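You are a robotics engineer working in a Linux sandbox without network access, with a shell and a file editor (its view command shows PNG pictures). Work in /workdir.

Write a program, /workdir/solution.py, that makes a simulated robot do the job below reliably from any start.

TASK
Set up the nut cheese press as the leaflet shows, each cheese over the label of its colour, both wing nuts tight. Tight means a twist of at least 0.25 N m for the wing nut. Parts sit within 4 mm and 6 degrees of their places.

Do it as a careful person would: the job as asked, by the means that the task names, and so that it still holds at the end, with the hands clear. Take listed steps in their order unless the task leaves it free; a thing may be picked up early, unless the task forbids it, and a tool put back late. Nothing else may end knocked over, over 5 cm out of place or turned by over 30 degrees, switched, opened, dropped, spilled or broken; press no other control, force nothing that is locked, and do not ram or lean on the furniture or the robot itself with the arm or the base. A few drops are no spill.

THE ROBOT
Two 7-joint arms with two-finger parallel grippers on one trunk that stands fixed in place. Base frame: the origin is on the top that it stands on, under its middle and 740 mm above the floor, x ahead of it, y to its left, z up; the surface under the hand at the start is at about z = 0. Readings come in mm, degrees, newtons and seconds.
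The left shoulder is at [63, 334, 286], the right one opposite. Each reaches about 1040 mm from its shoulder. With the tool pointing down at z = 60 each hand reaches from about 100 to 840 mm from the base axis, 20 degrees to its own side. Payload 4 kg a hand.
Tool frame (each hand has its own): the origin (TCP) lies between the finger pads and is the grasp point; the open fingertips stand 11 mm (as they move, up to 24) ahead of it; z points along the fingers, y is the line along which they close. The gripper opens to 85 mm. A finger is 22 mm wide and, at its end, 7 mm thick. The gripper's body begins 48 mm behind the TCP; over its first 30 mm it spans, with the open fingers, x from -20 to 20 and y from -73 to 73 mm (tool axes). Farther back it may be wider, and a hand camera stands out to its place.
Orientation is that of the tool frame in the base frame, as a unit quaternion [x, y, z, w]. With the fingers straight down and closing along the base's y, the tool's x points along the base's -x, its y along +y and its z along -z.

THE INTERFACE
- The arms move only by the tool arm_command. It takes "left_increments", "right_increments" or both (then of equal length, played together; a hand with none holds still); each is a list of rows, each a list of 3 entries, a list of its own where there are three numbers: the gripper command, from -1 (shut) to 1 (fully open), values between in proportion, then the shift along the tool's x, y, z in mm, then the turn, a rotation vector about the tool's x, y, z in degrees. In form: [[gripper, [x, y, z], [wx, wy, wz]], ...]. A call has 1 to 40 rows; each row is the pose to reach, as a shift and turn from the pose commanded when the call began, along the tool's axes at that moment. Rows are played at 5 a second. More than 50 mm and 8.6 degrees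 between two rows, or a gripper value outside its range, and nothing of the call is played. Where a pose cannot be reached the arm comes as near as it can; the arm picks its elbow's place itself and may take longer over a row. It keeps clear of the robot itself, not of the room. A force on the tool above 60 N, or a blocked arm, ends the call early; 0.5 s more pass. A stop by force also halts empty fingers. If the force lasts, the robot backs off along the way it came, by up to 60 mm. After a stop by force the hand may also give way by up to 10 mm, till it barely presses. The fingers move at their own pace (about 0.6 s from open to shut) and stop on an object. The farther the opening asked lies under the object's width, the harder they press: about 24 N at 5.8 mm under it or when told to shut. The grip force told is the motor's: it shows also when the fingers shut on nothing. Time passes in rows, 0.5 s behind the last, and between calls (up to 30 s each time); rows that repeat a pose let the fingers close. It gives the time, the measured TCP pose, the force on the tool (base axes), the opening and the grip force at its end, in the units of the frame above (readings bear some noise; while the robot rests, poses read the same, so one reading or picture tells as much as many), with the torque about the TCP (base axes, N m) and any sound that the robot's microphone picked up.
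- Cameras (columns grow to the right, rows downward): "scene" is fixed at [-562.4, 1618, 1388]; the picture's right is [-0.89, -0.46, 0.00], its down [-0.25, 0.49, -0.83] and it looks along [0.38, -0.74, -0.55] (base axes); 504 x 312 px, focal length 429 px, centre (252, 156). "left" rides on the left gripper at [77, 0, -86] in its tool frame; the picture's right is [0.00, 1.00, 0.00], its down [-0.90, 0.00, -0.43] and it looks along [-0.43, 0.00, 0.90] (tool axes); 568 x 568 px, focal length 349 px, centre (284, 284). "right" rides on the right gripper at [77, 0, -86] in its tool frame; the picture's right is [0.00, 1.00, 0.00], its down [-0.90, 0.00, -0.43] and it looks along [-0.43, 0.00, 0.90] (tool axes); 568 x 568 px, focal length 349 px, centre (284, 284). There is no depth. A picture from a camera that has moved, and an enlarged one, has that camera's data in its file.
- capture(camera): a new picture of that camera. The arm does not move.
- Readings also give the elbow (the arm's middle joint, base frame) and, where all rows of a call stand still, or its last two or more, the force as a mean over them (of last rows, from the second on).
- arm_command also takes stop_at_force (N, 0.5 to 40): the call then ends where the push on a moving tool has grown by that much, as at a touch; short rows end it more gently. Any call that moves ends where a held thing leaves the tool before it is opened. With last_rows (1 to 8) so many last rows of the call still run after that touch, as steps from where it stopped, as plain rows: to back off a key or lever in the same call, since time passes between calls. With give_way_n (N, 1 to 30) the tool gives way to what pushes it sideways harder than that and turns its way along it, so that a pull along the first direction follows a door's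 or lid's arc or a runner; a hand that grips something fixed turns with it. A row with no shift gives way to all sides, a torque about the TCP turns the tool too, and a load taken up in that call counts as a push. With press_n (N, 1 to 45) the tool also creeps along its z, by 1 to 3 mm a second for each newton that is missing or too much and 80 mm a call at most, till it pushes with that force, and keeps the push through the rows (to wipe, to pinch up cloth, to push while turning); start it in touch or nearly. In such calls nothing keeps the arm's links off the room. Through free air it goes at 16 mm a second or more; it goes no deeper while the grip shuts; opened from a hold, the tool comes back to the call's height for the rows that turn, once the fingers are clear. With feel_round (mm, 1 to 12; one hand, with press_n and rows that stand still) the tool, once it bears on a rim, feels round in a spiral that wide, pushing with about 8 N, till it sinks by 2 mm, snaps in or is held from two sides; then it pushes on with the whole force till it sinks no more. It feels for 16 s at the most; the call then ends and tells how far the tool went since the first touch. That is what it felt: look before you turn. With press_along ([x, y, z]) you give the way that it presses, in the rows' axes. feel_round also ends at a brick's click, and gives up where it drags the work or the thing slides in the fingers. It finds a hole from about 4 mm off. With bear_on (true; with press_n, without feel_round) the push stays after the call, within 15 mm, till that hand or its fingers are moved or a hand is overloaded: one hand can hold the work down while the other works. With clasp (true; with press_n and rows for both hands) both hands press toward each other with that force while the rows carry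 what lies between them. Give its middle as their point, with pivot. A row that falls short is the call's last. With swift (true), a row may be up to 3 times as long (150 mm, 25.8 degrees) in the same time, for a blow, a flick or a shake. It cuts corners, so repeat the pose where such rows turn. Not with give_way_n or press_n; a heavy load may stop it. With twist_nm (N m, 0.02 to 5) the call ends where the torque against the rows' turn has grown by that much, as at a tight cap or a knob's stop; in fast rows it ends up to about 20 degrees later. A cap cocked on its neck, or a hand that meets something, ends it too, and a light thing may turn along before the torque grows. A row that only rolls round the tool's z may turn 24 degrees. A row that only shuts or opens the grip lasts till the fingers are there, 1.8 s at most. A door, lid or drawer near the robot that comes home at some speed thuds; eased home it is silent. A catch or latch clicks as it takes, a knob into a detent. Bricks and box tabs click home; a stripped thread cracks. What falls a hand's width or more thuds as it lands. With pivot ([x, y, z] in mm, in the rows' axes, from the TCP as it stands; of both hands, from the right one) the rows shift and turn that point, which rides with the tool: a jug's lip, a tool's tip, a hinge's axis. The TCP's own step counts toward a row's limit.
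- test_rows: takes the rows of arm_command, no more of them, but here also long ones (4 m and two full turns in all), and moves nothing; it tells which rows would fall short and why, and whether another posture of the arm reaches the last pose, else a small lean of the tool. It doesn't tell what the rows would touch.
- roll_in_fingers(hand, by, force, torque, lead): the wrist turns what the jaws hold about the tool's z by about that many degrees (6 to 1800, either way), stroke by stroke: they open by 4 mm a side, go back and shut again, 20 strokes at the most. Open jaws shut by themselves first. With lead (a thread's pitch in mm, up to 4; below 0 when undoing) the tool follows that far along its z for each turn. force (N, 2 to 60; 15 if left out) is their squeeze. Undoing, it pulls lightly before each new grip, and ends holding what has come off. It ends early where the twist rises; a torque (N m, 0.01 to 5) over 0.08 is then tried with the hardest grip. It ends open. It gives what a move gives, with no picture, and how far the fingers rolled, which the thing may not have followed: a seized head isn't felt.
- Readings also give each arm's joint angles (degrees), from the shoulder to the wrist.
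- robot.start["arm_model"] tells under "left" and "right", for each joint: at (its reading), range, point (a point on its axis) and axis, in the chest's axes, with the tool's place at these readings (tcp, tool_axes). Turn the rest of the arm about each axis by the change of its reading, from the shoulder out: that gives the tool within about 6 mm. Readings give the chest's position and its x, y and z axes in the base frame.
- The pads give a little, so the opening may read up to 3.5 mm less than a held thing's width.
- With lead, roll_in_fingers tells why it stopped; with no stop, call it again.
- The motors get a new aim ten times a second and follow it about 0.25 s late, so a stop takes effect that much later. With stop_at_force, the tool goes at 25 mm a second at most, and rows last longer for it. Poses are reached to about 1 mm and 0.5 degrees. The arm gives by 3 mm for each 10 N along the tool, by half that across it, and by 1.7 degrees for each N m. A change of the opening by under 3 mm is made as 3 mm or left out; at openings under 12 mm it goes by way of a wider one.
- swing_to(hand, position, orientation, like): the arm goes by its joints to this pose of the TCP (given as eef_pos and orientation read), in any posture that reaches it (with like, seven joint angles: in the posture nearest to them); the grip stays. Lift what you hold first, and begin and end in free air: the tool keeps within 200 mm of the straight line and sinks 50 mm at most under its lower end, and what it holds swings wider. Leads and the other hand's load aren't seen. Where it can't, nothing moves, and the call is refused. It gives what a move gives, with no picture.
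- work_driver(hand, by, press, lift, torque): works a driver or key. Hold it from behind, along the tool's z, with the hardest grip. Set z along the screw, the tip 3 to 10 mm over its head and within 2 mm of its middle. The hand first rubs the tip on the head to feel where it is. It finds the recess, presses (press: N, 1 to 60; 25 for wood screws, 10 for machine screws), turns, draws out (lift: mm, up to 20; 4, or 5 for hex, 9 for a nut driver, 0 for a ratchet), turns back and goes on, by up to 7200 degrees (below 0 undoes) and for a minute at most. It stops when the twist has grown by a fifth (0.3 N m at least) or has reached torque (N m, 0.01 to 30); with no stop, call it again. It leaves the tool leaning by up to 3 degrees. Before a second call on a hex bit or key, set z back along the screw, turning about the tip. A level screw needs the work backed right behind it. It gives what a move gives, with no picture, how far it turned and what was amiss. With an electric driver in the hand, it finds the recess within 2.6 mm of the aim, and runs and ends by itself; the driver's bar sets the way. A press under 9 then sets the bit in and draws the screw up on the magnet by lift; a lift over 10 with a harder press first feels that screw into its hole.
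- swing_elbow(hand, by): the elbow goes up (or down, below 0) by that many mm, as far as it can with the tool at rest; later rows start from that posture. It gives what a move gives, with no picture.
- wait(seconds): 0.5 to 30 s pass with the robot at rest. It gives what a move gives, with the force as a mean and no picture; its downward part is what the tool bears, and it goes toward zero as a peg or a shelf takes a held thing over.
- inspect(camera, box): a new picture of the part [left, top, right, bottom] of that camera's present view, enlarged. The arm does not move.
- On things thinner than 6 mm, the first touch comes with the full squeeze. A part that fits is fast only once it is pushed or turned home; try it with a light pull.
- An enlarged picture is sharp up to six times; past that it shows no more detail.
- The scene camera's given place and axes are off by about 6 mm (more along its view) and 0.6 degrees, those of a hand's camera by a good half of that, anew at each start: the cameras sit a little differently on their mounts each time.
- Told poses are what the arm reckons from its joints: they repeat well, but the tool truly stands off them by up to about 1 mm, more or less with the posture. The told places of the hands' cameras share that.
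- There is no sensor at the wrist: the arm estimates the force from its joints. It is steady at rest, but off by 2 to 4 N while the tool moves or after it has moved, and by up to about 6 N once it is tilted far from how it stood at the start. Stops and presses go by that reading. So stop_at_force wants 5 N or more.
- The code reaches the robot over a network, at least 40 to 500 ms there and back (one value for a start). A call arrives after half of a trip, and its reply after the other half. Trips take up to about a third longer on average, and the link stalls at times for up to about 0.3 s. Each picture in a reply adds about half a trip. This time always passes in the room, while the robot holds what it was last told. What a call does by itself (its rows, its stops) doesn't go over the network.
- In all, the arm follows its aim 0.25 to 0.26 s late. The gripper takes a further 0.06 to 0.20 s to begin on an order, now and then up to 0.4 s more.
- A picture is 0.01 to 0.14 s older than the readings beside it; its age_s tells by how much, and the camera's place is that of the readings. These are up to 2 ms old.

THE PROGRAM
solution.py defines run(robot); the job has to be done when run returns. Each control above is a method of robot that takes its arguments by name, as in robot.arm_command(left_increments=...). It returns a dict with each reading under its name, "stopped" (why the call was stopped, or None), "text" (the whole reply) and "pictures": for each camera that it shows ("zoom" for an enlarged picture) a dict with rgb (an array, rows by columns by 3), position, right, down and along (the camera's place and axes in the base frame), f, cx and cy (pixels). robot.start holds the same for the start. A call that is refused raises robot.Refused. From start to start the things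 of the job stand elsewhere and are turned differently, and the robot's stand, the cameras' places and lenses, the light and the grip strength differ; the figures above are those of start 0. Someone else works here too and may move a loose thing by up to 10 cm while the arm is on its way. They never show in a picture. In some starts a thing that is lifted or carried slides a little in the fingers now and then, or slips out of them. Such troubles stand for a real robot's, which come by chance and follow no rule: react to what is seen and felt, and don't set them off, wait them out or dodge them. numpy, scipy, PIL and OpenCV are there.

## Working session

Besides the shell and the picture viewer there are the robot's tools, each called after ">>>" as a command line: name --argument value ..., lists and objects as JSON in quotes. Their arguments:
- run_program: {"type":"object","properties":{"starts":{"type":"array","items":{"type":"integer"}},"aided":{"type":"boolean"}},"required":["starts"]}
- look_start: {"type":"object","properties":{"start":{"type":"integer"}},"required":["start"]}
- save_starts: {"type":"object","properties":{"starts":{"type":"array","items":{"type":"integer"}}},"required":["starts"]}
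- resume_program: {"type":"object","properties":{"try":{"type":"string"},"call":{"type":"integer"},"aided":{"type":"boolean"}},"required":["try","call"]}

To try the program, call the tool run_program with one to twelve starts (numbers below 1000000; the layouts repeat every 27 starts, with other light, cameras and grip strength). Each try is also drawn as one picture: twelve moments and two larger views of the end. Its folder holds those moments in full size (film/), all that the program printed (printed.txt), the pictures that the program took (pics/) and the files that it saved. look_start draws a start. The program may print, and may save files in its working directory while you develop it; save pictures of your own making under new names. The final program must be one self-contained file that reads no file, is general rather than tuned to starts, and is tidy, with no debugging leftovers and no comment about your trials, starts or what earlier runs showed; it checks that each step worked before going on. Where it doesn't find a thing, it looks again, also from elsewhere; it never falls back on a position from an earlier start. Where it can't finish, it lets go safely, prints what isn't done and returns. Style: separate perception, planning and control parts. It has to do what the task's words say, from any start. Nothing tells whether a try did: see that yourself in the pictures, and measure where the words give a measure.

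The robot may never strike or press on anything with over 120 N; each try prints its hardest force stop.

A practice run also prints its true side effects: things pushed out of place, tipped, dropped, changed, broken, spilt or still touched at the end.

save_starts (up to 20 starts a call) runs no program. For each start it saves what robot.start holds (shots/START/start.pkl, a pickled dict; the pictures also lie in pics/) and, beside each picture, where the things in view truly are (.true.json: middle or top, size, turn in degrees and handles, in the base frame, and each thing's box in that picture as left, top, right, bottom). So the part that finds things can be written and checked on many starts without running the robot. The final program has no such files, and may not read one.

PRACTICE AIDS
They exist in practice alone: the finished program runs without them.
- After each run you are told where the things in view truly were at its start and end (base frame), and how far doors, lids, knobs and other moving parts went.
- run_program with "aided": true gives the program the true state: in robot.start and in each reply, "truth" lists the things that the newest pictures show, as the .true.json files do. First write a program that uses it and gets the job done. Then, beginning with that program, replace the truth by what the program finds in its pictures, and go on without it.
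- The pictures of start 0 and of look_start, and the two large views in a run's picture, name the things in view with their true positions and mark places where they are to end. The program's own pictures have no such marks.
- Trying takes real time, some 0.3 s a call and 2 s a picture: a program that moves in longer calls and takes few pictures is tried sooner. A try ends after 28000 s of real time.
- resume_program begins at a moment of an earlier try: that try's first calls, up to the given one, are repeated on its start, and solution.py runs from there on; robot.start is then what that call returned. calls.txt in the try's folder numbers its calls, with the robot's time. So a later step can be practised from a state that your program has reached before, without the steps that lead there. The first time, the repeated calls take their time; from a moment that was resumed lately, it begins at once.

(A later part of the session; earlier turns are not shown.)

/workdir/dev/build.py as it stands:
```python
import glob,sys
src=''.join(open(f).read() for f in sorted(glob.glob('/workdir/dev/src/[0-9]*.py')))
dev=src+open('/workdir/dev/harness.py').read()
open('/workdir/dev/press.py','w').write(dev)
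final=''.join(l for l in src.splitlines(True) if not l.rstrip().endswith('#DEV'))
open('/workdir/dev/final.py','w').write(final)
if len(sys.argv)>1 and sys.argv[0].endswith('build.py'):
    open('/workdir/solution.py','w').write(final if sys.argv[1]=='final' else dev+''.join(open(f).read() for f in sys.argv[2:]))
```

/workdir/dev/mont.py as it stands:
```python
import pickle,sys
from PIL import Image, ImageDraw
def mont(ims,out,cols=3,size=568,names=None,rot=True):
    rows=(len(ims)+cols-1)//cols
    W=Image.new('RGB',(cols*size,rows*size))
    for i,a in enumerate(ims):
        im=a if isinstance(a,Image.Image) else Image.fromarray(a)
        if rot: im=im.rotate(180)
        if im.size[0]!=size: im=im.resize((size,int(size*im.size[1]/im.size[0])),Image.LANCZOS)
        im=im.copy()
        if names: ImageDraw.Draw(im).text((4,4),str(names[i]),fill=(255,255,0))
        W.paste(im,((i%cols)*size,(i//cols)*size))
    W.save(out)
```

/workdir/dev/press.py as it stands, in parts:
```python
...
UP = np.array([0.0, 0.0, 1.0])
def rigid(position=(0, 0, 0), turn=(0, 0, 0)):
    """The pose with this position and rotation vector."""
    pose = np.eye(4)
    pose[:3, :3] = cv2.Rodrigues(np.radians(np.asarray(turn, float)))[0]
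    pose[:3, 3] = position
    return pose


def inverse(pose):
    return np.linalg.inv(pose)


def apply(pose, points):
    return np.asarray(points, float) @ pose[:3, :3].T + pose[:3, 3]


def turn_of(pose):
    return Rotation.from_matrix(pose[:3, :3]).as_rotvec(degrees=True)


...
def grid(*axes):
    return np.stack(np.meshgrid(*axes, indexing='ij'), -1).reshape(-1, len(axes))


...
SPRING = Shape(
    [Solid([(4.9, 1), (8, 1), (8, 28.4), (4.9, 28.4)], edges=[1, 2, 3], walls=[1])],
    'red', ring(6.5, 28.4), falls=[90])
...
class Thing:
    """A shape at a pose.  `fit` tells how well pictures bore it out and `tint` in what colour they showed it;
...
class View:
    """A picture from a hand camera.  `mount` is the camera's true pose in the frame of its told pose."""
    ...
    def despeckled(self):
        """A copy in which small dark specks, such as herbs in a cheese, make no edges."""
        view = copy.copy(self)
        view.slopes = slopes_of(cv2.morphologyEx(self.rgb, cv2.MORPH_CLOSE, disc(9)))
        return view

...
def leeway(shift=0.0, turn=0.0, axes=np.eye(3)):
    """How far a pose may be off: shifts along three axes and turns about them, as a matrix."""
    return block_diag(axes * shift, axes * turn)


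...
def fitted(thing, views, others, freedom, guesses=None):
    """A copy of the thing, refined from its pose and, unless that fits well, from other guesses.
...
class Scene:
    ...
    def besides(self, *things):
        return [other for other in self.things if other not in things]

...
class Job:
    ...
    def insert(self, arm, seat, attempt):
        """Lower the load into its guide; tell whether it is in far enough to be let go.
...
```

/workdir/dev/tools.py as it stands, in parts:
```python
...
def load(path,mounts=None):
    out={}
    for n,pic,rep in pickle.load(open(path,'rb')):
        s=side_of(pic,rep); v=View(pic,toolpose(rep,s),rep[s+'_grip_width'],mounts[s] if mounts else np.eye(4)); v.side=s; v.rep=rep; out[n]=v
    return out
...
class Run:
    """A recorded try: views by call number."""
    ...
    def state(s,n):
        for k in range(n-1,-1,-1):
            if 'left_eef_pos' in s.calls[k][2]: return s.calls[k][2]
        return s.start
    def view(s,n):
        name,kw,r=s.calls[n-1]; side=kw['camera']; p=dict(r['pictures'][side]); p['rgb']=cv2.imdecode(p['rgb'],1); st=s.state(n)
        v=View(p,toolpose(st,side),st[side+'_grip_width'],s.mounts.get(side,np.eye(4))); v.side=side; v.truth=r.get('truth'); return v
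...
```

View /tmp/m.png

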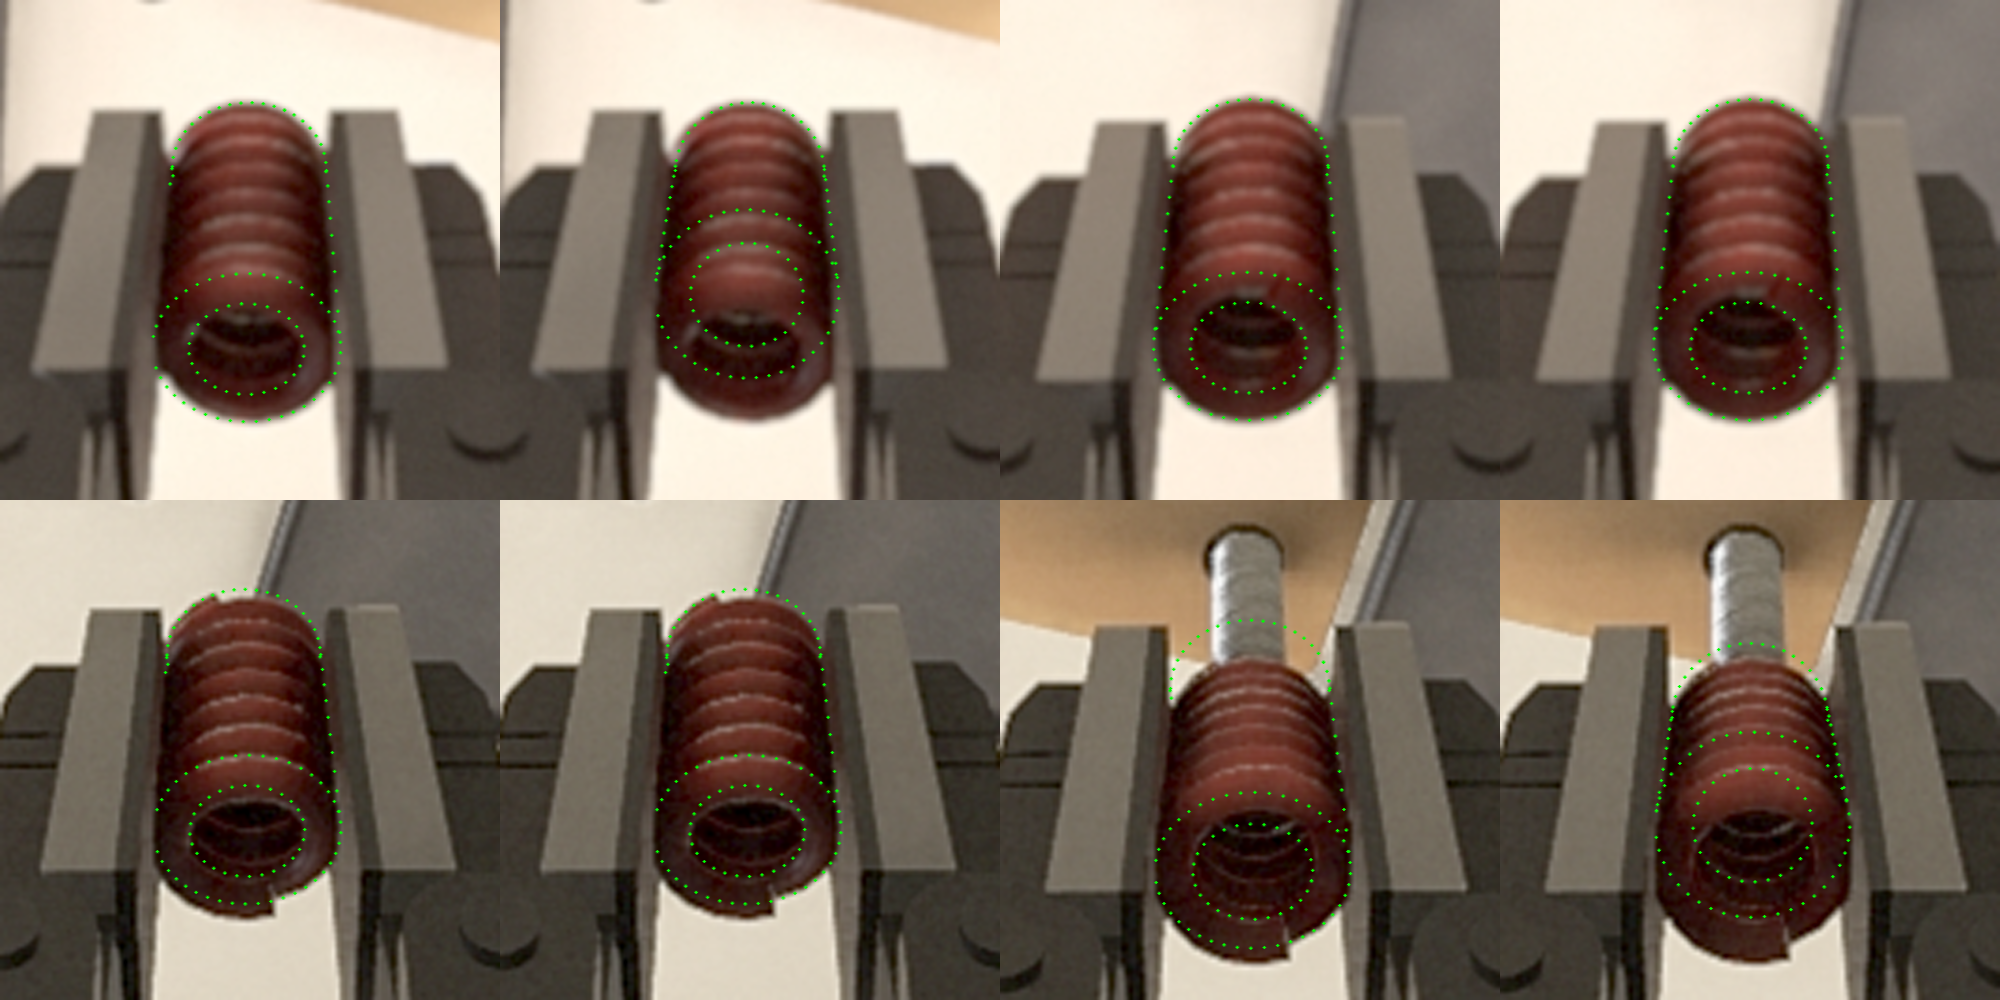

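```bash
cd /workdir; nproc; cat > /tmp/s2.py <<'E'
import sys; sys.path.insert(0,'/workdir/dev')
from tools import *
cases=[]
for d in sorted(glob.glob('runs/037*')+glob.glob('runs/039*')+glob.glob('runs/04*')):
    try: R=Run(d[5:])
    except Exception as e: continue
    touched=False
    for l in R.log:
        if ' grasp spring' in l: touched=False; first=True
        if ' seat spring' in l: touched=True
        if ' held spring' in l:
            n=int(l.split()[0][1:]); v=R.view(n); sc=R.scene(n)
            cases.append((d[5:],n,first,touched,l,v.rgb.astype(np.uint8),{k:x for k,x in R.calls[n-1][2]['pictures'][v.side].items() if k!='rgb'},v.hand.pose,R.state(n)[v.side+'_grip_width'],v.mount,sc.load.pose,[(t.name,[k for k,x in vars(press).items() if x is t.shape][0],t.pose) for t in sc.besides(sc.load)]))
            first=False
pickle.dump(cases,open('/tmp/springs.pkl','wb')); print(len(cases))
E
python /tmp/s2.py
cat > /tmp/s3.py <<'E'
import sys,os; os.environ['OMP_NUM_THREADS']='1'; os.environ['OPENBLAS_NUM_THREADS']='1'; sys.path.insert(0,'/workdir/dev')
from tools import *
import itertools
cases=pickle.load(open('/tmp/springs.pkl','rb'))
def setup(c):
    name,n,first,touched,l,rgb,pic,tool,w,mount,pose,oth=c
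    return Thing('spring',SPRING,pose.copy()),View({**pic,'rgb':rgb},tool,w,mount),[Thing(a,getattr(press,b),p) for a,b,p in oth]
def desc(t,part,axes): return '%.2f %-18s %5.1f'%(t.fit,(axes.T@(t.pose[:3,3]-part.pose[:3,3])).round(1),(axes.T@turn_of(t.pose@inverse(part.pose)))[1])
def job(c):
    part,v,others=setup(c); axes,pad=v.hand.pose[:3,:3],apply(v.hand.pose,19*UP)
    def guess(swing,slide):
        turn=axes@(0,swing,0); mid=apply(rigid(pad,turn),part.middle-pad-slide*UP); return (*mid-part.middle,*turn)
    fr=leeway((0.8,.15,1.5),(0,1,0),axes)
    G=list(itertools.starmap(guess,grid((0,7,-7,14,-14),(0,3.5,7,10.5,14))))
    a=fitted(part,[v],others,fr,G)
    b0=fitted(part,[v.despeckled()],others,fr,G); b=fitted(b0,[v],others,fr/3,[])
    c0=fitted(part,[v],others,fr,G[:5])
    return '%s:%d %d%d | %s | %.2f %s | %s'%(c[0],c[1],c[2],c[3],desc(a,part,axes),b0.fit,desc(b,part,axes),desc(c0,part,axes))
if __name__=='__main__':
    from multiprocessing import Pool
    with Pool(os.cpu_count()) as p:
        for r in p.imap(job,cases): print(r)
E
time python /tmp/s3.py
```

```text
2
114
037_start100:191 10 | 0.55 [ 0.6  0.4 -0.3]     0.5 | 0.41 0.57 [ 0.5  0.4 -0.2]     0.3 | 0.55 [ 0.6  0.4 -0.3]     0.5
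037_start100:203 10 | 0.59 [0.5 0.4 0.8]        0.2 | 0.43 0.59 [0.7 0.4 0.6]        0.1 | 0.59 [0.5 0.4 0.8]        0.2
037_start101:209 10 | 0.60 [-0.3 -0.3  0.7]    -0.9 | 0.43 0.59 [ 0.  -0.3  0.5]    -0.5 | 0.60 [-0.3 -0.3  0.7]    -0.9
037_start101:221 10 | 0.61 [-0.8 -0.1  1.4]    -0.8 | 0.50 0.61 [-0.6 -0.1  1.1]    -1.0 | 0.61 [-0.8 -0.1  1.4]    -0.8
037_start102:203 10 | 0.64 [ 0.3  0.4 -0.7]     0.3 | 0.51 0.64 [ 0.4  0.4 -0.9]     0.6 | 0.64 [ 0.3  0.4 -0.7]     0.3
037_start102:216 10 | 0.51 [-0.8  0.3 -0.3]    -0.9 | 0.30 0.48 [-0.7  0.3 -0.4]    -0.9 | 0.51 [-0.8  0.3 -0.3]    -0.9
037_start103:206 10 | 0.32 [-1.3  0.4 -0.8]    -7.0 | 0.25 0.32 [-1.6  0.4 -0.1]    -7.3 | 0.28 [-1.4  0.4  1.6]    -1.2
037_start103:208 00 | 0.56 [ 0.   0.  -0.8]    -1.4 | 0.46 0.55 [-0.2 -0.1 -0.1]    -0.1 | 0.56 [ 0.   0.  -0.8]    -1.4
037_start103:220 10 | 0.33 [-0.4  0.5  0.7]    -0.9 | 0.24 0.33 [-0.4  0.4  0.8]    -0.9 | 0.33 [-0.4  0.5  0.7]    -0.9
037_start104:206 10 | 0.63 [-0.9  0.1  0.9]    -1.4 | 0.54 0.63 [-0.9  0.1  0.8]    -1.4 | 0.63 [-0.9  0.1  0.9]    -1.4
037_start104:218 10 | 0.60 [-0.9 -0.1  0.7]    -0.4 | 0.53 0.59 [-0.8 -0.1  0.5]    -0.6 | 0.60 [-0.9 -0.1  0.7]    -0.4
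037_start105:252 10 | 0.44 [-0.2 -0.1  0.7]     0.6 | 0.38 0.45 [-0.4 -0.3  1. ]     0.8 | 0.44 [-0.2 -0.1  0.7]     0.6
037_start105:270 10 | 0.48 [-0.  -0.1  0.8]     1.0 | 0.42 0.49 [-0.1 -0.1  0.9]     1.1 | 0.48 [-0.  -0.1  0.8]     1.0
037_start105:285 10 | 0.57 [-0.1 -0.3  0.3]    -0.5 | 0.32 0.55 [ 0.2 -0.2  0. ]    -0.4 | 0.57 [-0.1 -0.3  0.3]    -0.5
037_start105:300 10 | 0.63 [-0.4 -0.5  1. ]    -0.9 | 0.49 0.61 [-0.1 -0.4  0.6]    -1.0 | 0.63 [-0.4 -0.5  1. ]    -0.9
037_start105:313 10 | 0.60 [-2.9 -0.1  4.2]    -0.7 | 0.55 0.57 [-1.4 -0.1  1.8]    -1.6 | 0.60 [-2.9 -0.1  4.2]    -0.7
037_start105:317 01 | 0.52 [-0.9 -0.3  1. ]    -1.4 | 0.44 0.51 [-0.7 -0.3  0.8]    -1.3 | 0.52 [-0.9 -0.3  1. ]    -1.4
037_start106:192 10 | 0.53 [-0.7  0.4  0.6]    -0.7 | 0.39 0.51 [-0.7  0.4  0.7]    -0.7 | 0.53 [-0.7  0.4  0.6]    -0.7
037_start106:205 10 | 0.52 [-2.5  0.5  2.3]    -1.5 | 0.45 0.50 [-1.2  0.6 -0. ]    -0.3 | 0.52 [-2.5  0.5  2.3]    -1.5
037_start107:361 10 | 0.53 [-1.1  0.4  1.1]    -0.6 | 0.40 0.54 [-0.9  0.4  0.8]    -0.8 | 0.53 [-1.1  0.4  1.1]    -0.6
037_start107:373 10 | 0.52 [-1.5  0.3  2.5]    -0.1 | 0.44 0.51 [-1.4  0.3  2.3]     0.0 | 0.52 [-1.5  0.3  2.5]    -0.1
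037_start107:377 01 | 0.59 [-1.6 -0.2 -0.8]    -7.2 | 0.43 0.58 [-1.4 -0.2 -1. ]    -7.1 | 0.42 [-0.7 -0.1  1.2]    -0.9
037_start108:194 10 | 0.53 [ 0.3 -0.4 -0.8]    -1.0 | 0.43 0.50 [ 0.4 -0.3 -0.6]     0.1 | 0.53 [ 0.3 -0.4 -0.8]    -1.0
037_start108:207 10 | 0.63 [-0.3 -0.1  0.3]     0.2 | 0.53 0.62 [-0.2 -0.   0.1]    -0.1 | 0.63 [-0.3 -0.1  0.3]     0.2
037_start109:191 10 | 0.59 [-0.1  0.   0.2]     0.0 | 0.49 0.59 [ 0.   0.1 -0.2]    -0.8 | 0.59 [-0.1  0.   0.2]     0.0
037_start109:204 10 | 0.59 [-0.5 -0.2  0.2]     0.0 | 0.49 0.59 [-0.4 -0.2 -0.2]    -0.4 | 0.59 [-0.5 -0.2  0.2]     0.0
037_start110:192 10 | 0.54 [-0.2  0.2  0.9]    -1.2 | 0.38 0.53 [-0.4  0.1  1.1]    -1.2 | 0.54 [-0.2  0.2  0.9]    -1.2
037_start110:204 10 | 0.59 [ 0.4 -0.3  0.8]    -0.1 | 0.46 0.59 [ 0.7 -0.3  0.4]    -0.6 | 0.59 [ 0.4 -0.3  0.8]    -0.1
037_start111:212 10 | 0.60 [-1.  -0.1  0.1]    -1.5 | 0.49 0.58 [-0.2 -0.  -2.1]    -5.0 | 0.60 [-1.  -0.1  0.1]    -1.5
037_start111:224 10 | 0.62 [-0.1 -0.2  0. ]    -1.0 | 0.45 0.61 [ 0.2 -0.2 -0.2]    -0.6 | 0.62 [-0.1 -0.2  0. ]    -1.0
039_start112:190 10 | 0.56 [ 0.5 -0.3  0.7]     0.5 | 0.45 0.56 [ 0.7 -0.3  0.6]     0.7 | 0.56 [ 0.5 -0.3  0.7]     0.5
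039_start112:204 10 | 0.54 [-1.4 -0.3  1.6]    -0.3 | 0.47 0.53 [-1.3 -0.3  1.5]    -0.6 | 0.54 [-1.4 -0.3  1.6]    -0.3
039_start113:199 10 | 0.63 [-0.4 -0.3  0.5]    -0.7 | 0.50 0.62 [-0.1 -0.2  0.1]    -0.8 | 0.63 [-0.4 -0.3  0.5]    -0.7
039_start113:212 10 | 0.55 [-1.5 -0.1  1.1]    -0.2 | 0.47 0.54 [-1.3  0.   0.6]    -0.8 | 0.55 [-1.5 -0.1  1.1]    -0.2
039_start114:208 10 | 0.66 [-0.  -0.1 -0.4]     0.2 | 0.35 0.65 [-0.1 -0.  -0.3]    -0.1 | 0.66 [-0.  -0.1 -0.4]     0.2
039_start114:220 10 | 0.62 [-0.  -0.3  0.7]     0.2 | 0.41 0.62 [ 0.1 -0.3  0.6]     0.0 | 0.62 [-0.  -0.3  0.7]     0.2
039_start115:259 10 | 0.59 [-0.2  0.1  0.7]     0.3 | 0.48 0.59 [-0.1  0.1  0.5]    -0.2 | 0.59 [-0.2  0.1  0.7]     0.3
039_start115:271 10 | 0.59 [ 0.1 -0.6 -0.4]    -0.3 | 0.45 0.60 [-0.1 -0.6 -0.4]    -0.9 | 0.59 [ 0.1 -0.6 -0.4]    -0.3
039_start116:201 10 | 0.60 [ 0.5 -0.1 -0.6]     0.9 | 0.53 0.60 [ 0.9 -0.1 -1. ]     0.8 | 0.60 [ 0.5 -0.1 -0.6]     0.9
039_start116:213 10 | 0.65 [-0.5  0.1  0.6]    -0.5 | 0.56 0.64 [-0.2  0.2  0.2]    -0.4 | 0.65 [-0.5  0.1  0.6]    -0.5
039_start117:205 10 | 0.55 [-0.4  0.4  1.3]    -0.3 | 0.46 0.55 [-0.3  0.3  1.1]    -0.5 | 0.55 [-0.4  0.4  1.3]    -0.3
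039_start117:217 10 | 0.58 [-1.1  0.  -1. ]    -6.0 | 0.45 0.57 [-0.8  0.1 -1.2]    -5.2 | 0.50 [-1.7  0.   1.2]    -1.4
039_start117:219 00 | 0.56 [ 0.2 -0.1 -0.1]     1.3 | 0.44 0.56 [ 0.4 -0.  -0.4]     1.3 | 0.56 [ 0.2 -0.1 -0.1]     1.3
039_start118:244 10 | 0.50 [0.4 0.5 0.1]       -0.5 | 0.37 0.53 [-0.8  0.6  2. ]    -0.2 | 0.50 [0.4 0.5 0.1]       -0.5
039_start118:256 10 | 0.51 [ 0.2  0.5 -0.3]    -0.4 | 0.35 0.52 [-0.2  0.5  0.2]    -0.3 | 0.51 [ 0.2  0.5 -0.3]    -0.4
039_start119:215 10 | 0.57 [-1.   0.4  1.7]    -1.7 | 0.42 0.55 [-0.   0.5  0.3]    -0.3 | 0.57 [-1.   0.4  1.7]    -1.7
039_start119:227 10 | 0.65 [-0.7  0.4  1.5]    -1.9 | 0.50 0.62 [-0.2  0.3  0.8]    -1.0 | 0.65 [-0.7  0.4  1.5]    -1.9
039_start120:210 10 | 0.59 [-0.3 -0.3  1.2]    -0.1 | 0.49 0.59 [-0.2 -0.3  1.1]    -0.4 | 0.59 [-0.3 -0.3  1.2]    -0.1
039_start120:222 10 | 0.59 [ 0.2 -0.4 -0.3]     0.1 | 0.48 0.59 [ 0.4 -0.4 -0.8]    -0.5 | 0.59 [ 0.2 -0.4 -0.3]     0.1
039_start121:192 10 | 0.63 [-1.3  0.3  0.1]    -1.7 | 0.49 0.62 [-1.1  0.3 -0.2]    -1.5 | 0.63 [-1.3  0.3  0.1]    -1.7
039_start121:204 10 | 0.52 [-0.   0.4  1.3]    -0.6 | 0.39 0.51 [0.2 0.4 1.2]       -0.3 | 0.52 [-0.   0.4  1.3]    -0.6
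039_start122:204 10 | 0.51 [ 0.3 -0.6 -0.2]     0.2 | 0.40 0.49 [ 0.4 -0.5 -0.6]    -0.4 | 0.51 [ 0.3 -0.6 -0.2]     0.2
039_start122:217 10 | 0.60 [-0.3 -0.5  0.2]    -2.0 | 0.52 0.60 [-0.2 -0.5 -0. ]    -2.3 | 0.60 [-0.3 -0.5  0.2]    -2.0
039_start123:215 10 | 0.61 [-1.1  0.1  1.3]    -1.4 | 0.50 0.61 [-0.9  0.1  0.9]    -1.5 | 0.61 [-1.1  0.1  1.3]    -1.4
039_start123:227 10 | 0.60 [-0.9 -0.   1.7]    -0.1 | 0.50 0.59 [-0.8 -0.   1.5]    -0.4 | 0.60 [-0.9 -0.   1.7]    -0.1
041_start124:192 10 | 0.59 [-0.1  0.4 -0. ]    -0.3 | 0.46 0.60 [ 0.1  0.4 -0.4]    -0.7 | 0.59 [-0.1  0.4 -0. ]    -0.3
041_start124:205 10 | 0.63 [ 0.3  0.4 -0.6]    -0.6 | 0.51 0.64 [ 0.4  0.5 -0.7]    -0.6 | 0.63 [ 0.3  0.4 -0.6]    -0.6
041_start125:195 10 | 0.62 [-0.1 -0.3  0.6]    -0.9 | 0.47 0.63 [-0.  -0.3  0.4]    -1.3 | 0.62 [-0.1 -0.3  0.6]    -0.9
041_start125:208 10 | 0.56 [-1.5  0.2  0. ]    -0.5 | 0.48 0.56 [-1.6  0.3 -0.1]    -1.0 | 0.56 [-1.5  0.2  0. ]    -0.5
041_start126:205 10 | 0.61 [-0.7  0.1  1. ]    -0.0 | 0.53 0.60 [-0.4  0.1  0.6]    -0.4 | 0.61 [-0.7  0.1  1. ]    -0.0
041_start126:217 10 | 0.60 [-1.   0.3  2.9]    -1.7 | 0.45 0.51 [-0.5  0.3  2.3]     0.2 | 0.60 [-1.   0.3  2.9]    -1.7
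041_start126:221 01 | 0.55 [0.5 0.1 0.1]        1.5 | 0.47 0.54 [ 0.8  0.1 -0.3]     1.5 | 0.55 [0.5 0.1 0.1]        1.5
041_start126:223 01 | 0.55 [0.3 0.  0.3]        0.7 | 0.48 0.54 [0.4 0.  0.1]        0.6 | 0.55 [0.3 0.  0.3]        0.7
041_start127:200 10 | 0.59 [-0.3  0.  -0.3]    -1.1 | 0.52 0.59 [-0.1  0.  -0.5]    -1.1 | 0.59 [-0.3  0.  -0.3]    -1.1
041_start127:212 10 | 0.55 [-1.   0.5  1.5]    -1.9 | 0.42 0.46 [-1.   0.4  1.6]    -0.5 | 0.55 [-1.   0.5  1.5]    -1.9
041_start128:239 10 | 0.45 [0.1 0.3 0.4]        0.1 | 0.32 0.44 [-0.5  0.4  1.1]    -1.6 | 0.45 [0.1 0.3 0.4]        0.1
041_start128:254 10 | 0.50 [-0.9  0.4  0.6]    -0.4 | 0.41 0.50 [-1.   0.4  0.6]    -0.6 | 0.50 [-0.9  0.4  0.6]    -0.4
041_start128:258 01 | 0.49 [-2.6 -0.3 -0.7]    -9.0 | 0.41 0.47 [-2.9 -0.3 -0.1]    -8.8 | 0.33 [ 0.1 -0.2  1.1]    -1.1
041_start128:269 10 | 0.59 [-0.3 -0.3  0.5]    -1.2 | 0.53 0.60 [-0.3 -0.3  0.6]    -1.0 | 0.59 [-0.3 -0.3  0.5]    -1.2
041_start129:198 10 | 0.50 [-1.1 -0.4 -0.9]    -5.0 | 0.34 0.48 [-0.9 -0.4  1.3]    -0.0 | 0.48 [-0.1 -0.3  0.1]     0.6
041_start129:200 00 | 0.60 [ 1.  -0.2 -0.5]     1.7 | 0.46 0.59 [ 1.4 -0.2 -1. ]     1.5 | 0.60 [ 1.  -0.2 -0.5]     1.7
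041_start129:212 10 | 0.50 [ 0.1 -0.5  1.9]     0.2 | 0.46 0.50 [ 0.2 -0.4  1.7]    -0.0 | 0.50 [ 0.1 -0.5  1.9]     0.2
041_start129:216 01 | 0.57 [-1.2 -0.4  1.3]    -1.5 | 0.45 0.54 [-0.8 -0.3  0.8]    -1.6 | 0.57 [-1.2 -0.4  1.3]    -1.5
041_start129:219 01 | 0.64 [-1.2 -0.  -0.5]    -1.0 | 0.51 0.64 [-0.9  0.  -1. ]    -1.6 | 0.64 [-1.2 -0.  -0.5]    -1.0
041_start129:223 01 | 0.57 [-1.6 -0.   1.9]    -8.0 | 0.40 0.57 [-1.3 -0.   1.6]    -7.6 | 0.40 [-1.6  0.1  4.5]    -1.9
041_start130:195 10 | 0.48 [0.4 0.5 0.3]       -0.4 | 0.42 0.48 [0.5 0.4 0. ]       -0.6 | 0.48 [0.4 0.5 0.3]       -0.4
041_start130:207 10 | 0.61 [-0.   0.2  0.6]    -1.1 | 0.51 0.63 [ 0.4  0.1 -1.2]    -4.8 | 0.61 [-0.   0.2  0.6]    -1.1
041_start131:213 10 | 0.65 [-0.8  0.   0.2]     0.0 | 0.54 0.64 [-0.6  0.  -0.3]    -0.4 | 0.65 [-0.8  0.   0.2]     0.0
041_start131:225 10 | 0.52 [-0.6  0.2  0.5]     0.1 | 0.33 0.46 [-5.4  0.3 -1. ]   -15.1 | 0.52 [-0.6  0.2  0.5]     0.1
041_start132:212 10 | 0.60 [ 0.3 -0.2  0.8]     0.4 | 0.46 0.59 [ 0.7 -0.1  0.3]     0.4 | 0.60 [ 0.3 -0.2  0.8]     0.4
041_start132:224 10 | 0.61 [-0.6  0.3  1.1]    -0.6 | 0.54 0.62 [-0.3  0.4  0.5]    -1.1 | 0.61 [-0.6  0.3  1.1]    -0.6
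041_start133:197 10 | 0.53 [-0.7 -0.3  2.9]    -1.3 | 0.39 0.49 [ 0.1 -0.3  0.7]    -0.4 | 0.53 [-0.7 -0.3  2.9]    -1.3
041_start133:201 01 | 0.42 [-4.6  0.1 -2.1]   -16.2 | 0.41 0.56 [-3.8  0.1 -5.9]   -13.8 | 0.37 [-0.1  0.1 -3. ]    -0.7
041_start133:211 10 | 0.59 [-1.1 -0.2  1.1]     0.1 | 0.53 0.58 [-0.9 -0.1  0.8]    -0.4 | 0.59 [-1.1 -0.2  1.1]     0.1
041_start134:195 10 | 0.68 [-0.8  0.5 -0. ]    -1.4 | 0.51 0.67 [-0.8  0.5 -0.2]    -1.5 | 0.68 [-0.8  0.5 -0. ]    -1.4
041_start134:207 10 | 0.55 [-0.8  0.5  2.2]     0.1 | 0.49 0.55 [-1.   0.5  2.5]    -0.0 | 0.55 [-0.8  0.5  2.2]     0.1
042_start135:196 10 | 0.60 [-0.6 -0.1  1.7]    -0.4 | 0.54 0.60 [-0.4 -0.1  1.4]    -0.8 | 0.60 [-0.6 -0.1  1.7]    -0.4
042_start135:200 01 | 0.62 [-2.5  0.1 -1.8]    -7.9 | 0.48 0.62 [-2.2  0.1 -2.1]    -8.0 | 0.45 [-1.3  0.  -0.2]    -1.1
042_start135:210 10 | 0.54 [-4.4 -0.3  5.4]   -12.2 | 0.48 0.51 [-1.  -0.3  1.6]    -0.6 | 0.52 [-1.  -0.3  1.7]    -0.4
042_start135:212 00 | 0.56 [-0.1  0.1 -0.1]     0.7 | 0.52 0.57 [ 2.6  0.2 -2.9]    13.4 | 0.56 [-0.1  0.1 -0.1]     0.7
042_start135:216 01 | 0.41 [-3.1 -0.  -1.8]   -13.3 | 0.32 0.40 [-9.6 -0.1 11.3]   -13.3 | 0.34 [ 1.3 -0.   1.3]     0.1
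042_start136:213 10 | 0.57 [-0.2  0.7  1.3]    -0.1 | 0.33 0.48 [0.1 0.6 0.4]       -1.2 | 0.57 [-0.2  0.7  1.3]    -0.1
042_start136:225 10 | 0.54 [0.2 0.6 1.9]        0.4 | 0.41 0.52 [0.8 0.6 0.7]       -0.1 | 0.54 [0.2 0.6 1.9]        0.4
042_start137:192 10 | 0.55 [-0.9 -0.1  0.3]    -0.0 | 0.52 0.54 [-0.6 -0.1  0. ]    -0.1 | 0.55 [-0.9 -0.1  0.3]    -0.0
042_start137:205 10 | 0.57 [-0.3 -0.2  1.6]     0.5 | 0.47 0.57 [-0.2 -0.1  1.4]    -0.2 | 0.57 [-0.3 -0.2  1.6]     0.5
042_start138:202 10 | 0.63 [-0.1  0.5  0. ]    -0.3 | 0.52 0.64 [ 0.1  0.5 -0.3]    -0.5 | 0.63 [-0.1  0.5  0. ]    -0.3
042_start138:214 10 | 0.52 [0.2 0.5 1.3]        0.1 | 0.43 0.53 [0.3 0.5 1. ]       -0.2 | 0.52 [0.2 0.5 1.3]        0.1
042_start139:235 10 | 0.58 [ 0.1 -0.3  0.8]     0.9 | 0.44 0.58 [ 0.4 -0.2  0.5]     1.1 | 0.58 [ 0.1 -0.3  0.8]     0.9
042_start139:248 10 | 0.64 [-0.5 -0.1  0.1]    -1.0 | 0.47 0.64 [-0.3 -0.1 -0.3]    -1.2 | 0.64 [-0.5 -0.1  0.1]    -1.0
042_start140:203 10 | 0.58 [-0.9  0.1  0.4]    -0.6 | 0.45 0.57 [-0.7  0.1  0.2]    -0.4 | 0.58 [-0.9  0.1  0.4]    -0.6
042_start140:215 10 | 0.50 [-0.3  0.3  0.2]    -0.1 | 0.40 0.50 [-0.3  0.4  0. ]    -0.3 | 0.50 [-0.3  0.3  0.2]    -0.1
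042_start141:207 10 | 0.66 [-0.2  0.2 -0.8]     0.3 | 0.44 0.66 [-0.1  0.2 -1.1]    -0.2 | 0.66 [-0.2  0.2 -0.8]     0.3
042_start141:219 10 | 0.63 [-0.5  0.3 -0.9]    -0.4 | 0.54 0.63 [-0.6  0.3 -0.8]    -0.5 | 0.63 [-0.5  0.3 -0.9]    -0.4
042_start142:193 10 | 0.57 [-0.3  0.   1.5]     0.1 | 0.49 0.56 [-0.1  0.   1.1]    -0.3 | 0.57 [-0.3  0.   1.5]     0.1
042_start142:206 10 | 0.54 [-1.9 -0.4  1.3]    -0.8 | 0.44 0.54 [-1.9 -0.4  1.2]    -1.0 | 0.54 [-1.9 -0.4  1.3]    -0.8
042_start143:201 10 | 0.56 [-0.   0.4 -1. ]     0.3 | 0.41 0.56 [ 0.1  0.4 -1.1]     0.3 | 0.56 [-0.   0.4 -1. ]     0.3
042_start143:213 10 | 0.58 [-0.8 -0.3  0.8]    -0.4 | 0.48 0.57 [-0.6 -0.4  0.5]     0.0 | 0.58 [-0.8 -0.3  0.8]    -0.4
042_start144:211 10 | 0.60 [ 0.2 -0.3  0.1]    -0.9 | 0.46 0.60 [ 0.2 -0.3 -0. ]    -1.1 | 0.60 [ 0.2 -0.3  0.1]    -0.9
042_start144:223 10 | 0.55 [-1.   0.3  2.1]    -4.9 | 0.39 0.49 [-1.3  0.1  3.3]     0.3 | 0.51 [-1.2  0.2  3.9]    -1.7
042_start144:225 00 | 0.57 [ 0.6  0.1 -1.8]     0.4 | 0.44 0.62 [ 1.2  0.1 -2.7]     2.0 | 0.57 [ 0.6  0.1 -1.8]     0.4
042_start145:205 10 | 0.56 [-1.2  0.   0.7]     0.1 | 0.45 0.56 [-1.1  0.   0.6]    -0.4 | 0.56 [-1.2  0.   0.7]     0.1
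042_start145:217 10 | 0.61 [-1.4  0.   0.4]     0.0 | 0.49 0.60 [-1.3  0.1  0.1]    -0.1 | 0.61 [-1.4  0.   0.4]     0.0
042_start146:194 10 | 0.54 [ 0.3 -0.6 -0.7]    -0.6 | 0.45 0.54 [ 0.3 -0.6 -0.6]    -0.6 | 0.54 [ 0.3 -0.6 -0.7]    -0.6
042_start146:206 10 | 0.54 [-1.3  0.2  1.4]    -1.9 | 0.38 0.46 [-0.4  0.3 -0.8]    -0.6 | 0.54 [-1.3  0.2  1.4]    -1.9
real	1m23.909s
user	2m44.698s
sys	0m0.231s
```

```bash
cd /workdir; grep -H "follow spring.*err\|held spring.*err" runs/0[23]*/log.txt | cut -c6-170 | sed 's/log.txt//' | tail -70; ls runs | tr '\n' ' ' | cut -c1-1500
```

```text
024_start58/:#206 held spring 0.56 [-0.22 -0.45  0.39] [0.72 0.   0.  ] | err [-137.3  -67.3  178.7] tilt 0
024_start58/:#213 follow spring 0.82 [490.35 -75.95   0.  ] [-0.87  0.95  0.  ] | err [-1.7  1.1 -0.8] tilt 0 0.00
024_start58/:#218 held spring 0.52 [-0.02 -0.47  1.5 ] [-0.35  0.   -0.  ] | err [-1.4  0.4 -1.8] tilt 0
024_start59/:#193 follow spring 0.75 [455.79 -78.22   0.  ] [ 0.42 -0.56  0.  ] | err [-0.2 -0.2 -0.8] tilt 0 0.00
024_start59/:#198 held spring 0.62 [-0.8   1.46  0.96] [ 2.31 -0.49 -0.14] | err [-0.9 -0.1 -2. ] tilt 0
024_start59/:#205 follow spring 0.81 [ 414.24 -285.56    4.  ] [-0.08 -0.84  0.  ] | err [  67.2 -148.6 -113.8] tilt 0 0.00
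024_start59/:#210 held spring 0.61 [0.01 0.07 1.3 ] [ 0.19 -0.11  0.  ] | err [ 10.7 215.1  58.2] tilt 0
024_start60/:#185 follow spring 0.68 [ 418.03 -270.58    4.  ] [-0.16 -0.41  0.  ] | err [ 0.  -0.6 -0.8] tilt 0 0.00
024_start60/:#190 held spring 0.51 [-0.79  0.42 -0.4 ] [-0.47  0.81  0.  ] | err [-133.1 -263.5  180.4] tilt 0
024_start60/:#197 follow spring 0.78 [478.78 113.42   0.  ] [-0.89 -1.61  0.  ] | err [-0.2 -1.6 -0.8] tilt 0 0.00
024_start60/:#202 held spring 0.51 [-0.35  0.47 -0.43] [-0.34  1.24  0.  ] | err [-0.  -0.5 -0.6] tilt 1
024_start61/:#195 follow spring 0.70 [ 417.38 -270.21    4.  ] [-0.55  0.21  0.  ] | err [-0.6 -0.2 -0.8] tilt 0 0.00
024_start61/:#200 held spring 0.55 [-1.08  0.39  2.21] [ 0.1   0.17 -0.  ] | err [-2.1 -0.2 -3.1] tilt 0
024_start61/:#204 held spring 0.58 [-0.34  0.14  0.58] [-0.12 -0.21  0.  ] | err [-154.6  -27.6  151.9] tilt 0
024_start61/:#206 held spring 0.61 [-0.39  0.17  0.33] [ 0.13  0.23 -0.  ] | err [-166.4  -37.2  179.2] tilt 0
024_start61/:#210 held spring 0.57 [-0.15  0.04  0.3 ] [ 0.17  0.3  -0.  ] | err [-154.5  -26.7  151. ] tilt 0
024_start61/:#216 follow spring 0.73 [ 499.53 -109.07    0.  ] [-0.81 -0.2   0.  ] | err [-0.5 -0.1 -0.8] tilt 0 0.00
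024_start61/:#221 held spring 0.52 [-0.18  0.44  1.3 ] [-0. -0. -0.] | err [-1.6  0.7 -2.7] tilt 0
024_start62/:#191 follow spring 0.69 [ 412.08 -271.51    4.  ] [-0.28 -0.24  0.  ] | err [-0.9 -0.5 -0.8] tilt 0 0.00
024_start62/:#196 held spring 0.59 [ 0.48 -0.13  0.79] [ 0.22 -0.39 -0.  ] | err [-1.   0.3 -1.4] tilt 0
024_start62/:#204 follow spring 0.78 [475.89 -56.31   0.  ] [-0.65  0.17  0.  ] | err [-1.1 -0.3 -0.8] tilt 0 0.00
024_start62/:#209 held spring 0.58 [-0.34  0.03  0.08] [-0.18  0.66  0.  ] | err [-1.7  0.1 -0.8] tilt 0
025_start25/:#207 follow spring 0.80 [432.72 -70.07   0.  ] [-0.08 -0.21  0.  ] | err [-0.3 -0.1 -0.8] tilt 0 0.00
025_start25/:#231 follow spring 0.47 [498.16 -97.83   7.85] [-0.46  0.5   0.  ] | err [-1.2  0.4 -0.2] tilt 90 125.25
025_start25/:#235 held spring 0.53 [-0.61 -0.83  1.07] [ 7.09 -1.9  -0.03] | err [-1.9 -0.5 -1.5] tilt 90
025_start25/:#247 follow spring 0.47 [497.59 -97.66   7.85] [-0.65  0.58  0.  ] | err [-1.8 -0.6 -0.2] tilt 90 124.79
025_start25/:#251 held spring 0.51 [-0.47 -0.87  1.17] [ 6.96 -1.87  0.  ] | err [-1.3 -0.3 -1.6] tilt 90
025_start25/:#260 follow spring 0.64 [449.69 -37.61   7.91] [-0.28  0.39  0.  ] | err [-1.  -0.5 -0.1] tilt 90 120.21
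025_start25/:#264 held spring 0.56 [-0.41 -0.43  0.8 ] [-0.29  0.08 -0.  ] | err [-1.7 -0.6 -0.8] tilt 90
025_start25/:#276 follow spring 0.65 [448.74 -38.81   7.87] [-0.42  0.26  0.  ] | err [-1.   0.3 -0.1] tilt 90 120.05
025_start25/:#280 held spring 0.68 [-0.76 -0.1   1.28] [-0.45  0.12  0.  ] | err [-1.9 -0.4 -1.1] tilt 90
025_start25/:#290 follow spring 0.78 [ 461.65 -102.72    0.62] [0.05 0.17 0.  ] | err [-0.3  0.3 -0.2] tilt 180 0.02
025_start25/:#295 held spring 0.58 [-0.88 -0.09  0.86] [-0.4  0.7 -0. ] | err [-1.3 -0.1 -1.3] tilt 179
025_start25/:#302 follow spring 0.74 [ 417.42 -269.87    4.  ] [ 0.2  -0.48  0.  ] | err [-0.6  0.1 -0.8] tilt 0 0.00
025_start26/:#216 follow spring 0.73 [ 434.04 -233.14    4.  ] [0.48 0.81 0.  ] | err [ 1.   0.9 -0.8] tilt 0 0.00
025_start26/:#227 follow spring 0.76 [ 409.92 -199.36    5.37] [-0.22 -0.56  0.  ] | err [-0.1 -0.4  0.6] tilt 0 0.31
025_start26/:#232 held spring 0.57 [-0.38  0.22  0.9 ] [-0.11  0.03  0.  ] | err [ 0.1  0.2 -0.9] tilt 0
025_start26/:#239 follow spring 0.72 [ 412.35 -273.2     4.  ] [-0.23 -0.3   0.  ] | err [  30.4 -146.2 -113.8] tilt 0 0.00
025_start26/:#250 follow spring 0.64 [476.76 -69.46   7.98] [-0.01 -1.03  0.  ] | err [  94.4   71.7 -124. ] tilt 0 1.27
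025_start26/:#254 held spring 0.55 [-0.93  0.48  0.44] [0.18 0.05 0.  ] | err [  95.    70.7 -123.9] tilt 0
025_start26/:#265 follow spring 0.77 [473.11   4.77   1.09] [-0.17  0.24  0.  ] | err [  91.   131.9 -116.7] tilt 0 1.66
025_start26/:#270 held spring 0.63 [-0.4   0.02  1.52] [ 0.01  0.79 -0.  ] | err [-31.1 218.4  62.1] tilt 0
025_start38/:#203 follow spring 0.70 [ 417.94 -268.94    4.  ] [ 0.11 -0.05  0.  ] | err [-0.1  1.1 -0.8] tilt 0 0.00
025_start38/:#214 follow spring 0.74 [ 393.87 -236.68    3.  ] [ 0.19 -0.53  0.  ] | err [-1.1  0.3 -1.8] tilt 0 1.66
025_start38/:#220 held spring 0.64 [-0.06  0.05 -0.76] [0.17 0.   0.  ] | err [-1.   0.5 -0.8] tilt 0
025_start38/:#227 follow spring 0.82 [443.84  38.19   0.  ] [-1.13 -0.51  0.  ] | err [-1.2  0.2 -0.8] tilt 0 0.00
025_start38/:#239 follow spring 0.45 [429.6   20.37   7.9 ] [ 0.29 -0.45  0.  ] | err [-1.1  0.3 -0.1] tilt 90 60.26
025_start38/:#243 held spring 0.47 [-5.98  0.45  7.55] [-0.29 -0.   -0.  ] | err [-0.7 -0.8 -9.7] tilt 91
025_start38/:#253 follow spring 0.77 [456.12  97.91  -1.  ] [ 0.23 -0.14  0.  ] | err [-0.9  0.9 -1.8] tilt 180 -0.19
025_start38/:#258 held spring 0.56 [-0.42 -0.6   0.26] [ 0.    0.24 -0.  ] | err [-0.6  0.1 -2.6] tilt 180
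025_start55/:#205 follow spring 0.80 [ 448.83 -111.38    0.  ] [0.05 0.09 0.  ] | err [-0.2 -0.4 -0.8] tilt 0 0.00
025_start55/:#210 held spring 0.62 [0.01 0.17 0.05] [-0.36 -0.1  -0.  ] | err [-0.6 -0.2 -0.2] tilt 0
025_start55/:#214 held spring 0.58 [ 0.45 -0.24 -0.18] [-0.68 -0.18 -0.  ] | err [ 0.1  0.6 -1.2] tilt 0
025_start55/:#216 held spring 0.65 [ 0.36  0.04 -0.42] [-0.05 -0.01 -0.  ] | err [-0.5  0.4 -0.5] tilt 1
025_start55/:#223 follow spring 0.75 [ 417.81 -270.04    4.  ] [ 0.34 -0.14  0.  ] | err [-0.2 -0.  -0.8] tilt 0 0.00
025_start55/:#228 held spring 0.59 [-1.57  0.05  0.31] [-0.56 -0.97  0.  ] | err [ 0.   0.4 -1.1] tilt 1
025_start57/:#200 follow spring 0.77 [474.61 -80.73   0.  ] [-0.29 -0.11  0.  ] | err [ 0.6  0.3 -0.8] tilt 0 0.00
025_start57/:#205 held spring 0.58 [-0.21  0.14  0.52] [-0.24  0.41  0.  ] | err [-0.4 -0.2 -1. ] tilt 0
025_start57/:#212 follow spring 0.69 [ 416.1  -285.78    4.  ] [-0.12 -0.12  0.  ] | err [ 0.1  0.2 -0.8] tilt 0 0.00
025_start57/:#218 held spring 0.59 [-1.23  0.02  1.17] [-0.03  0.1   0.  ] | err [-0.5  0.5 -2.4] tilt 0
025_start60/:#188 follow spring 0.67 [ 417.99 -270.37    4.  ] [ 0.02 -0.15  0.  ] | err [ -61.  -385.4    3.2] tilt 0 0.00
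025_start60/:#193 held spring 0.49 [0.52 0.62 1.81] [ 0.18 -0.31 -0.  ] | err [-131.1 -263.4  177.9] tilt 0
025_start60/:#200 follow spring 0.80 [479.09 113.57   0.  ] [-0.59 -1.6   0.  ] | err [ 0.1 -1.4 -0.8] tilt 0 0.00
025_start60/:#205 held spring 0.51 [-0.03  0.37 -0.65] [-0.28  1.03  0.  ] | err [-0.1 -0.7 -0.3] tilt 1
035_start25/:#7 follow spring 0.69 [378.64  55.15  36.85] [0.81 0.08 0.  ] | err [ 31.8 191.4 -82. ] tilt 180 -2.33
035_start25/:#23 follow spring 0.09 [375.19  56.09  77.8 ] [-3.36  1.44 40.55] | err [ 29.2 192.1 -41. ] tilt 180 -1.12
035_start25/:#35 follow spring 0.64 [378.28  54.89  36.55] [ 0.24 -0.29  0.  ] | err [ 31.3 191.1 -82.3] tilt 180 -0.14
035_start25/:#39 held spring 0.57 [ 0.4  -0.05  0.53] [ 2.03 -7.35 -0.02] | err [ 31.4 191.2 -82.9] tilt 180
035_start25/:#50 follow spring 0.79 [461.48  48.81  -1.  ] [ 0.19 -0.33  0.  ] | err [ 115.5  184.8 -119.8] tilt 180 0.00
035_start25/:#56 held spring 0.64 [ 0.59 -0.5  -0.93] [-0.46 -0.27 -0.  ] | err [  8.8 241.7  62.9] tilt 180
002_start1 004_start1 005_start15 006_start15 007_start14 007_start15 008_start0 008_start10 008_start11 008_start12 008_start2 008_start3 008_start4 008_start5 008_start6 008_start7 008_start8 008_start9 009_start0 009_start10 009_start15 009_start3 009_start5 009_start9 010_start0 010_start10 010_start15 010_start16 010_start17 010_start3 010_start5 010_start9 011_start0 011_start15 011_start18 011_start19 011_start20 011_start24 011_start25 011_start9 012_start13 012_start19 012_start20 012_start21 012_start22 012_start23 012_start25 012_start26 013_start27 013_start28 013_start29 013_start30 013_start31 013_start32 013_start33 013_start34 013_start35 013_start36 013_start37 013_start38 014_start39 014_start40 014_start41 014_start42 014_start43 014_start44 014_start45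 014_start46 014_start47 014_start48 014_start49 014_start50 015_start47 016_start47 017_start44 018_start40 019_start44 020_start40 021_start44 022_start40 023_start44 024_start51 024_start52 024_start53 024_start54 024_start55 024_start56 024_start57 024_start58 024_start59 024_start60 024_start61 024_start62 025_start11 025_start14 025_start2 025_start22 025_start25 025_start26 025_start38 025_start5 025_start55 025_start57 025_start60 025_start8 026_start22 027_start22 028_start22 029_start22 030_start22 031_start22 032_start22 033_start8 034_start22 035_start25 036_start26 037_start100 037_start101 037_start102 037_start103 037_start104 037_start105 037_start106 037_start107 037_start108 037_start109 037
```

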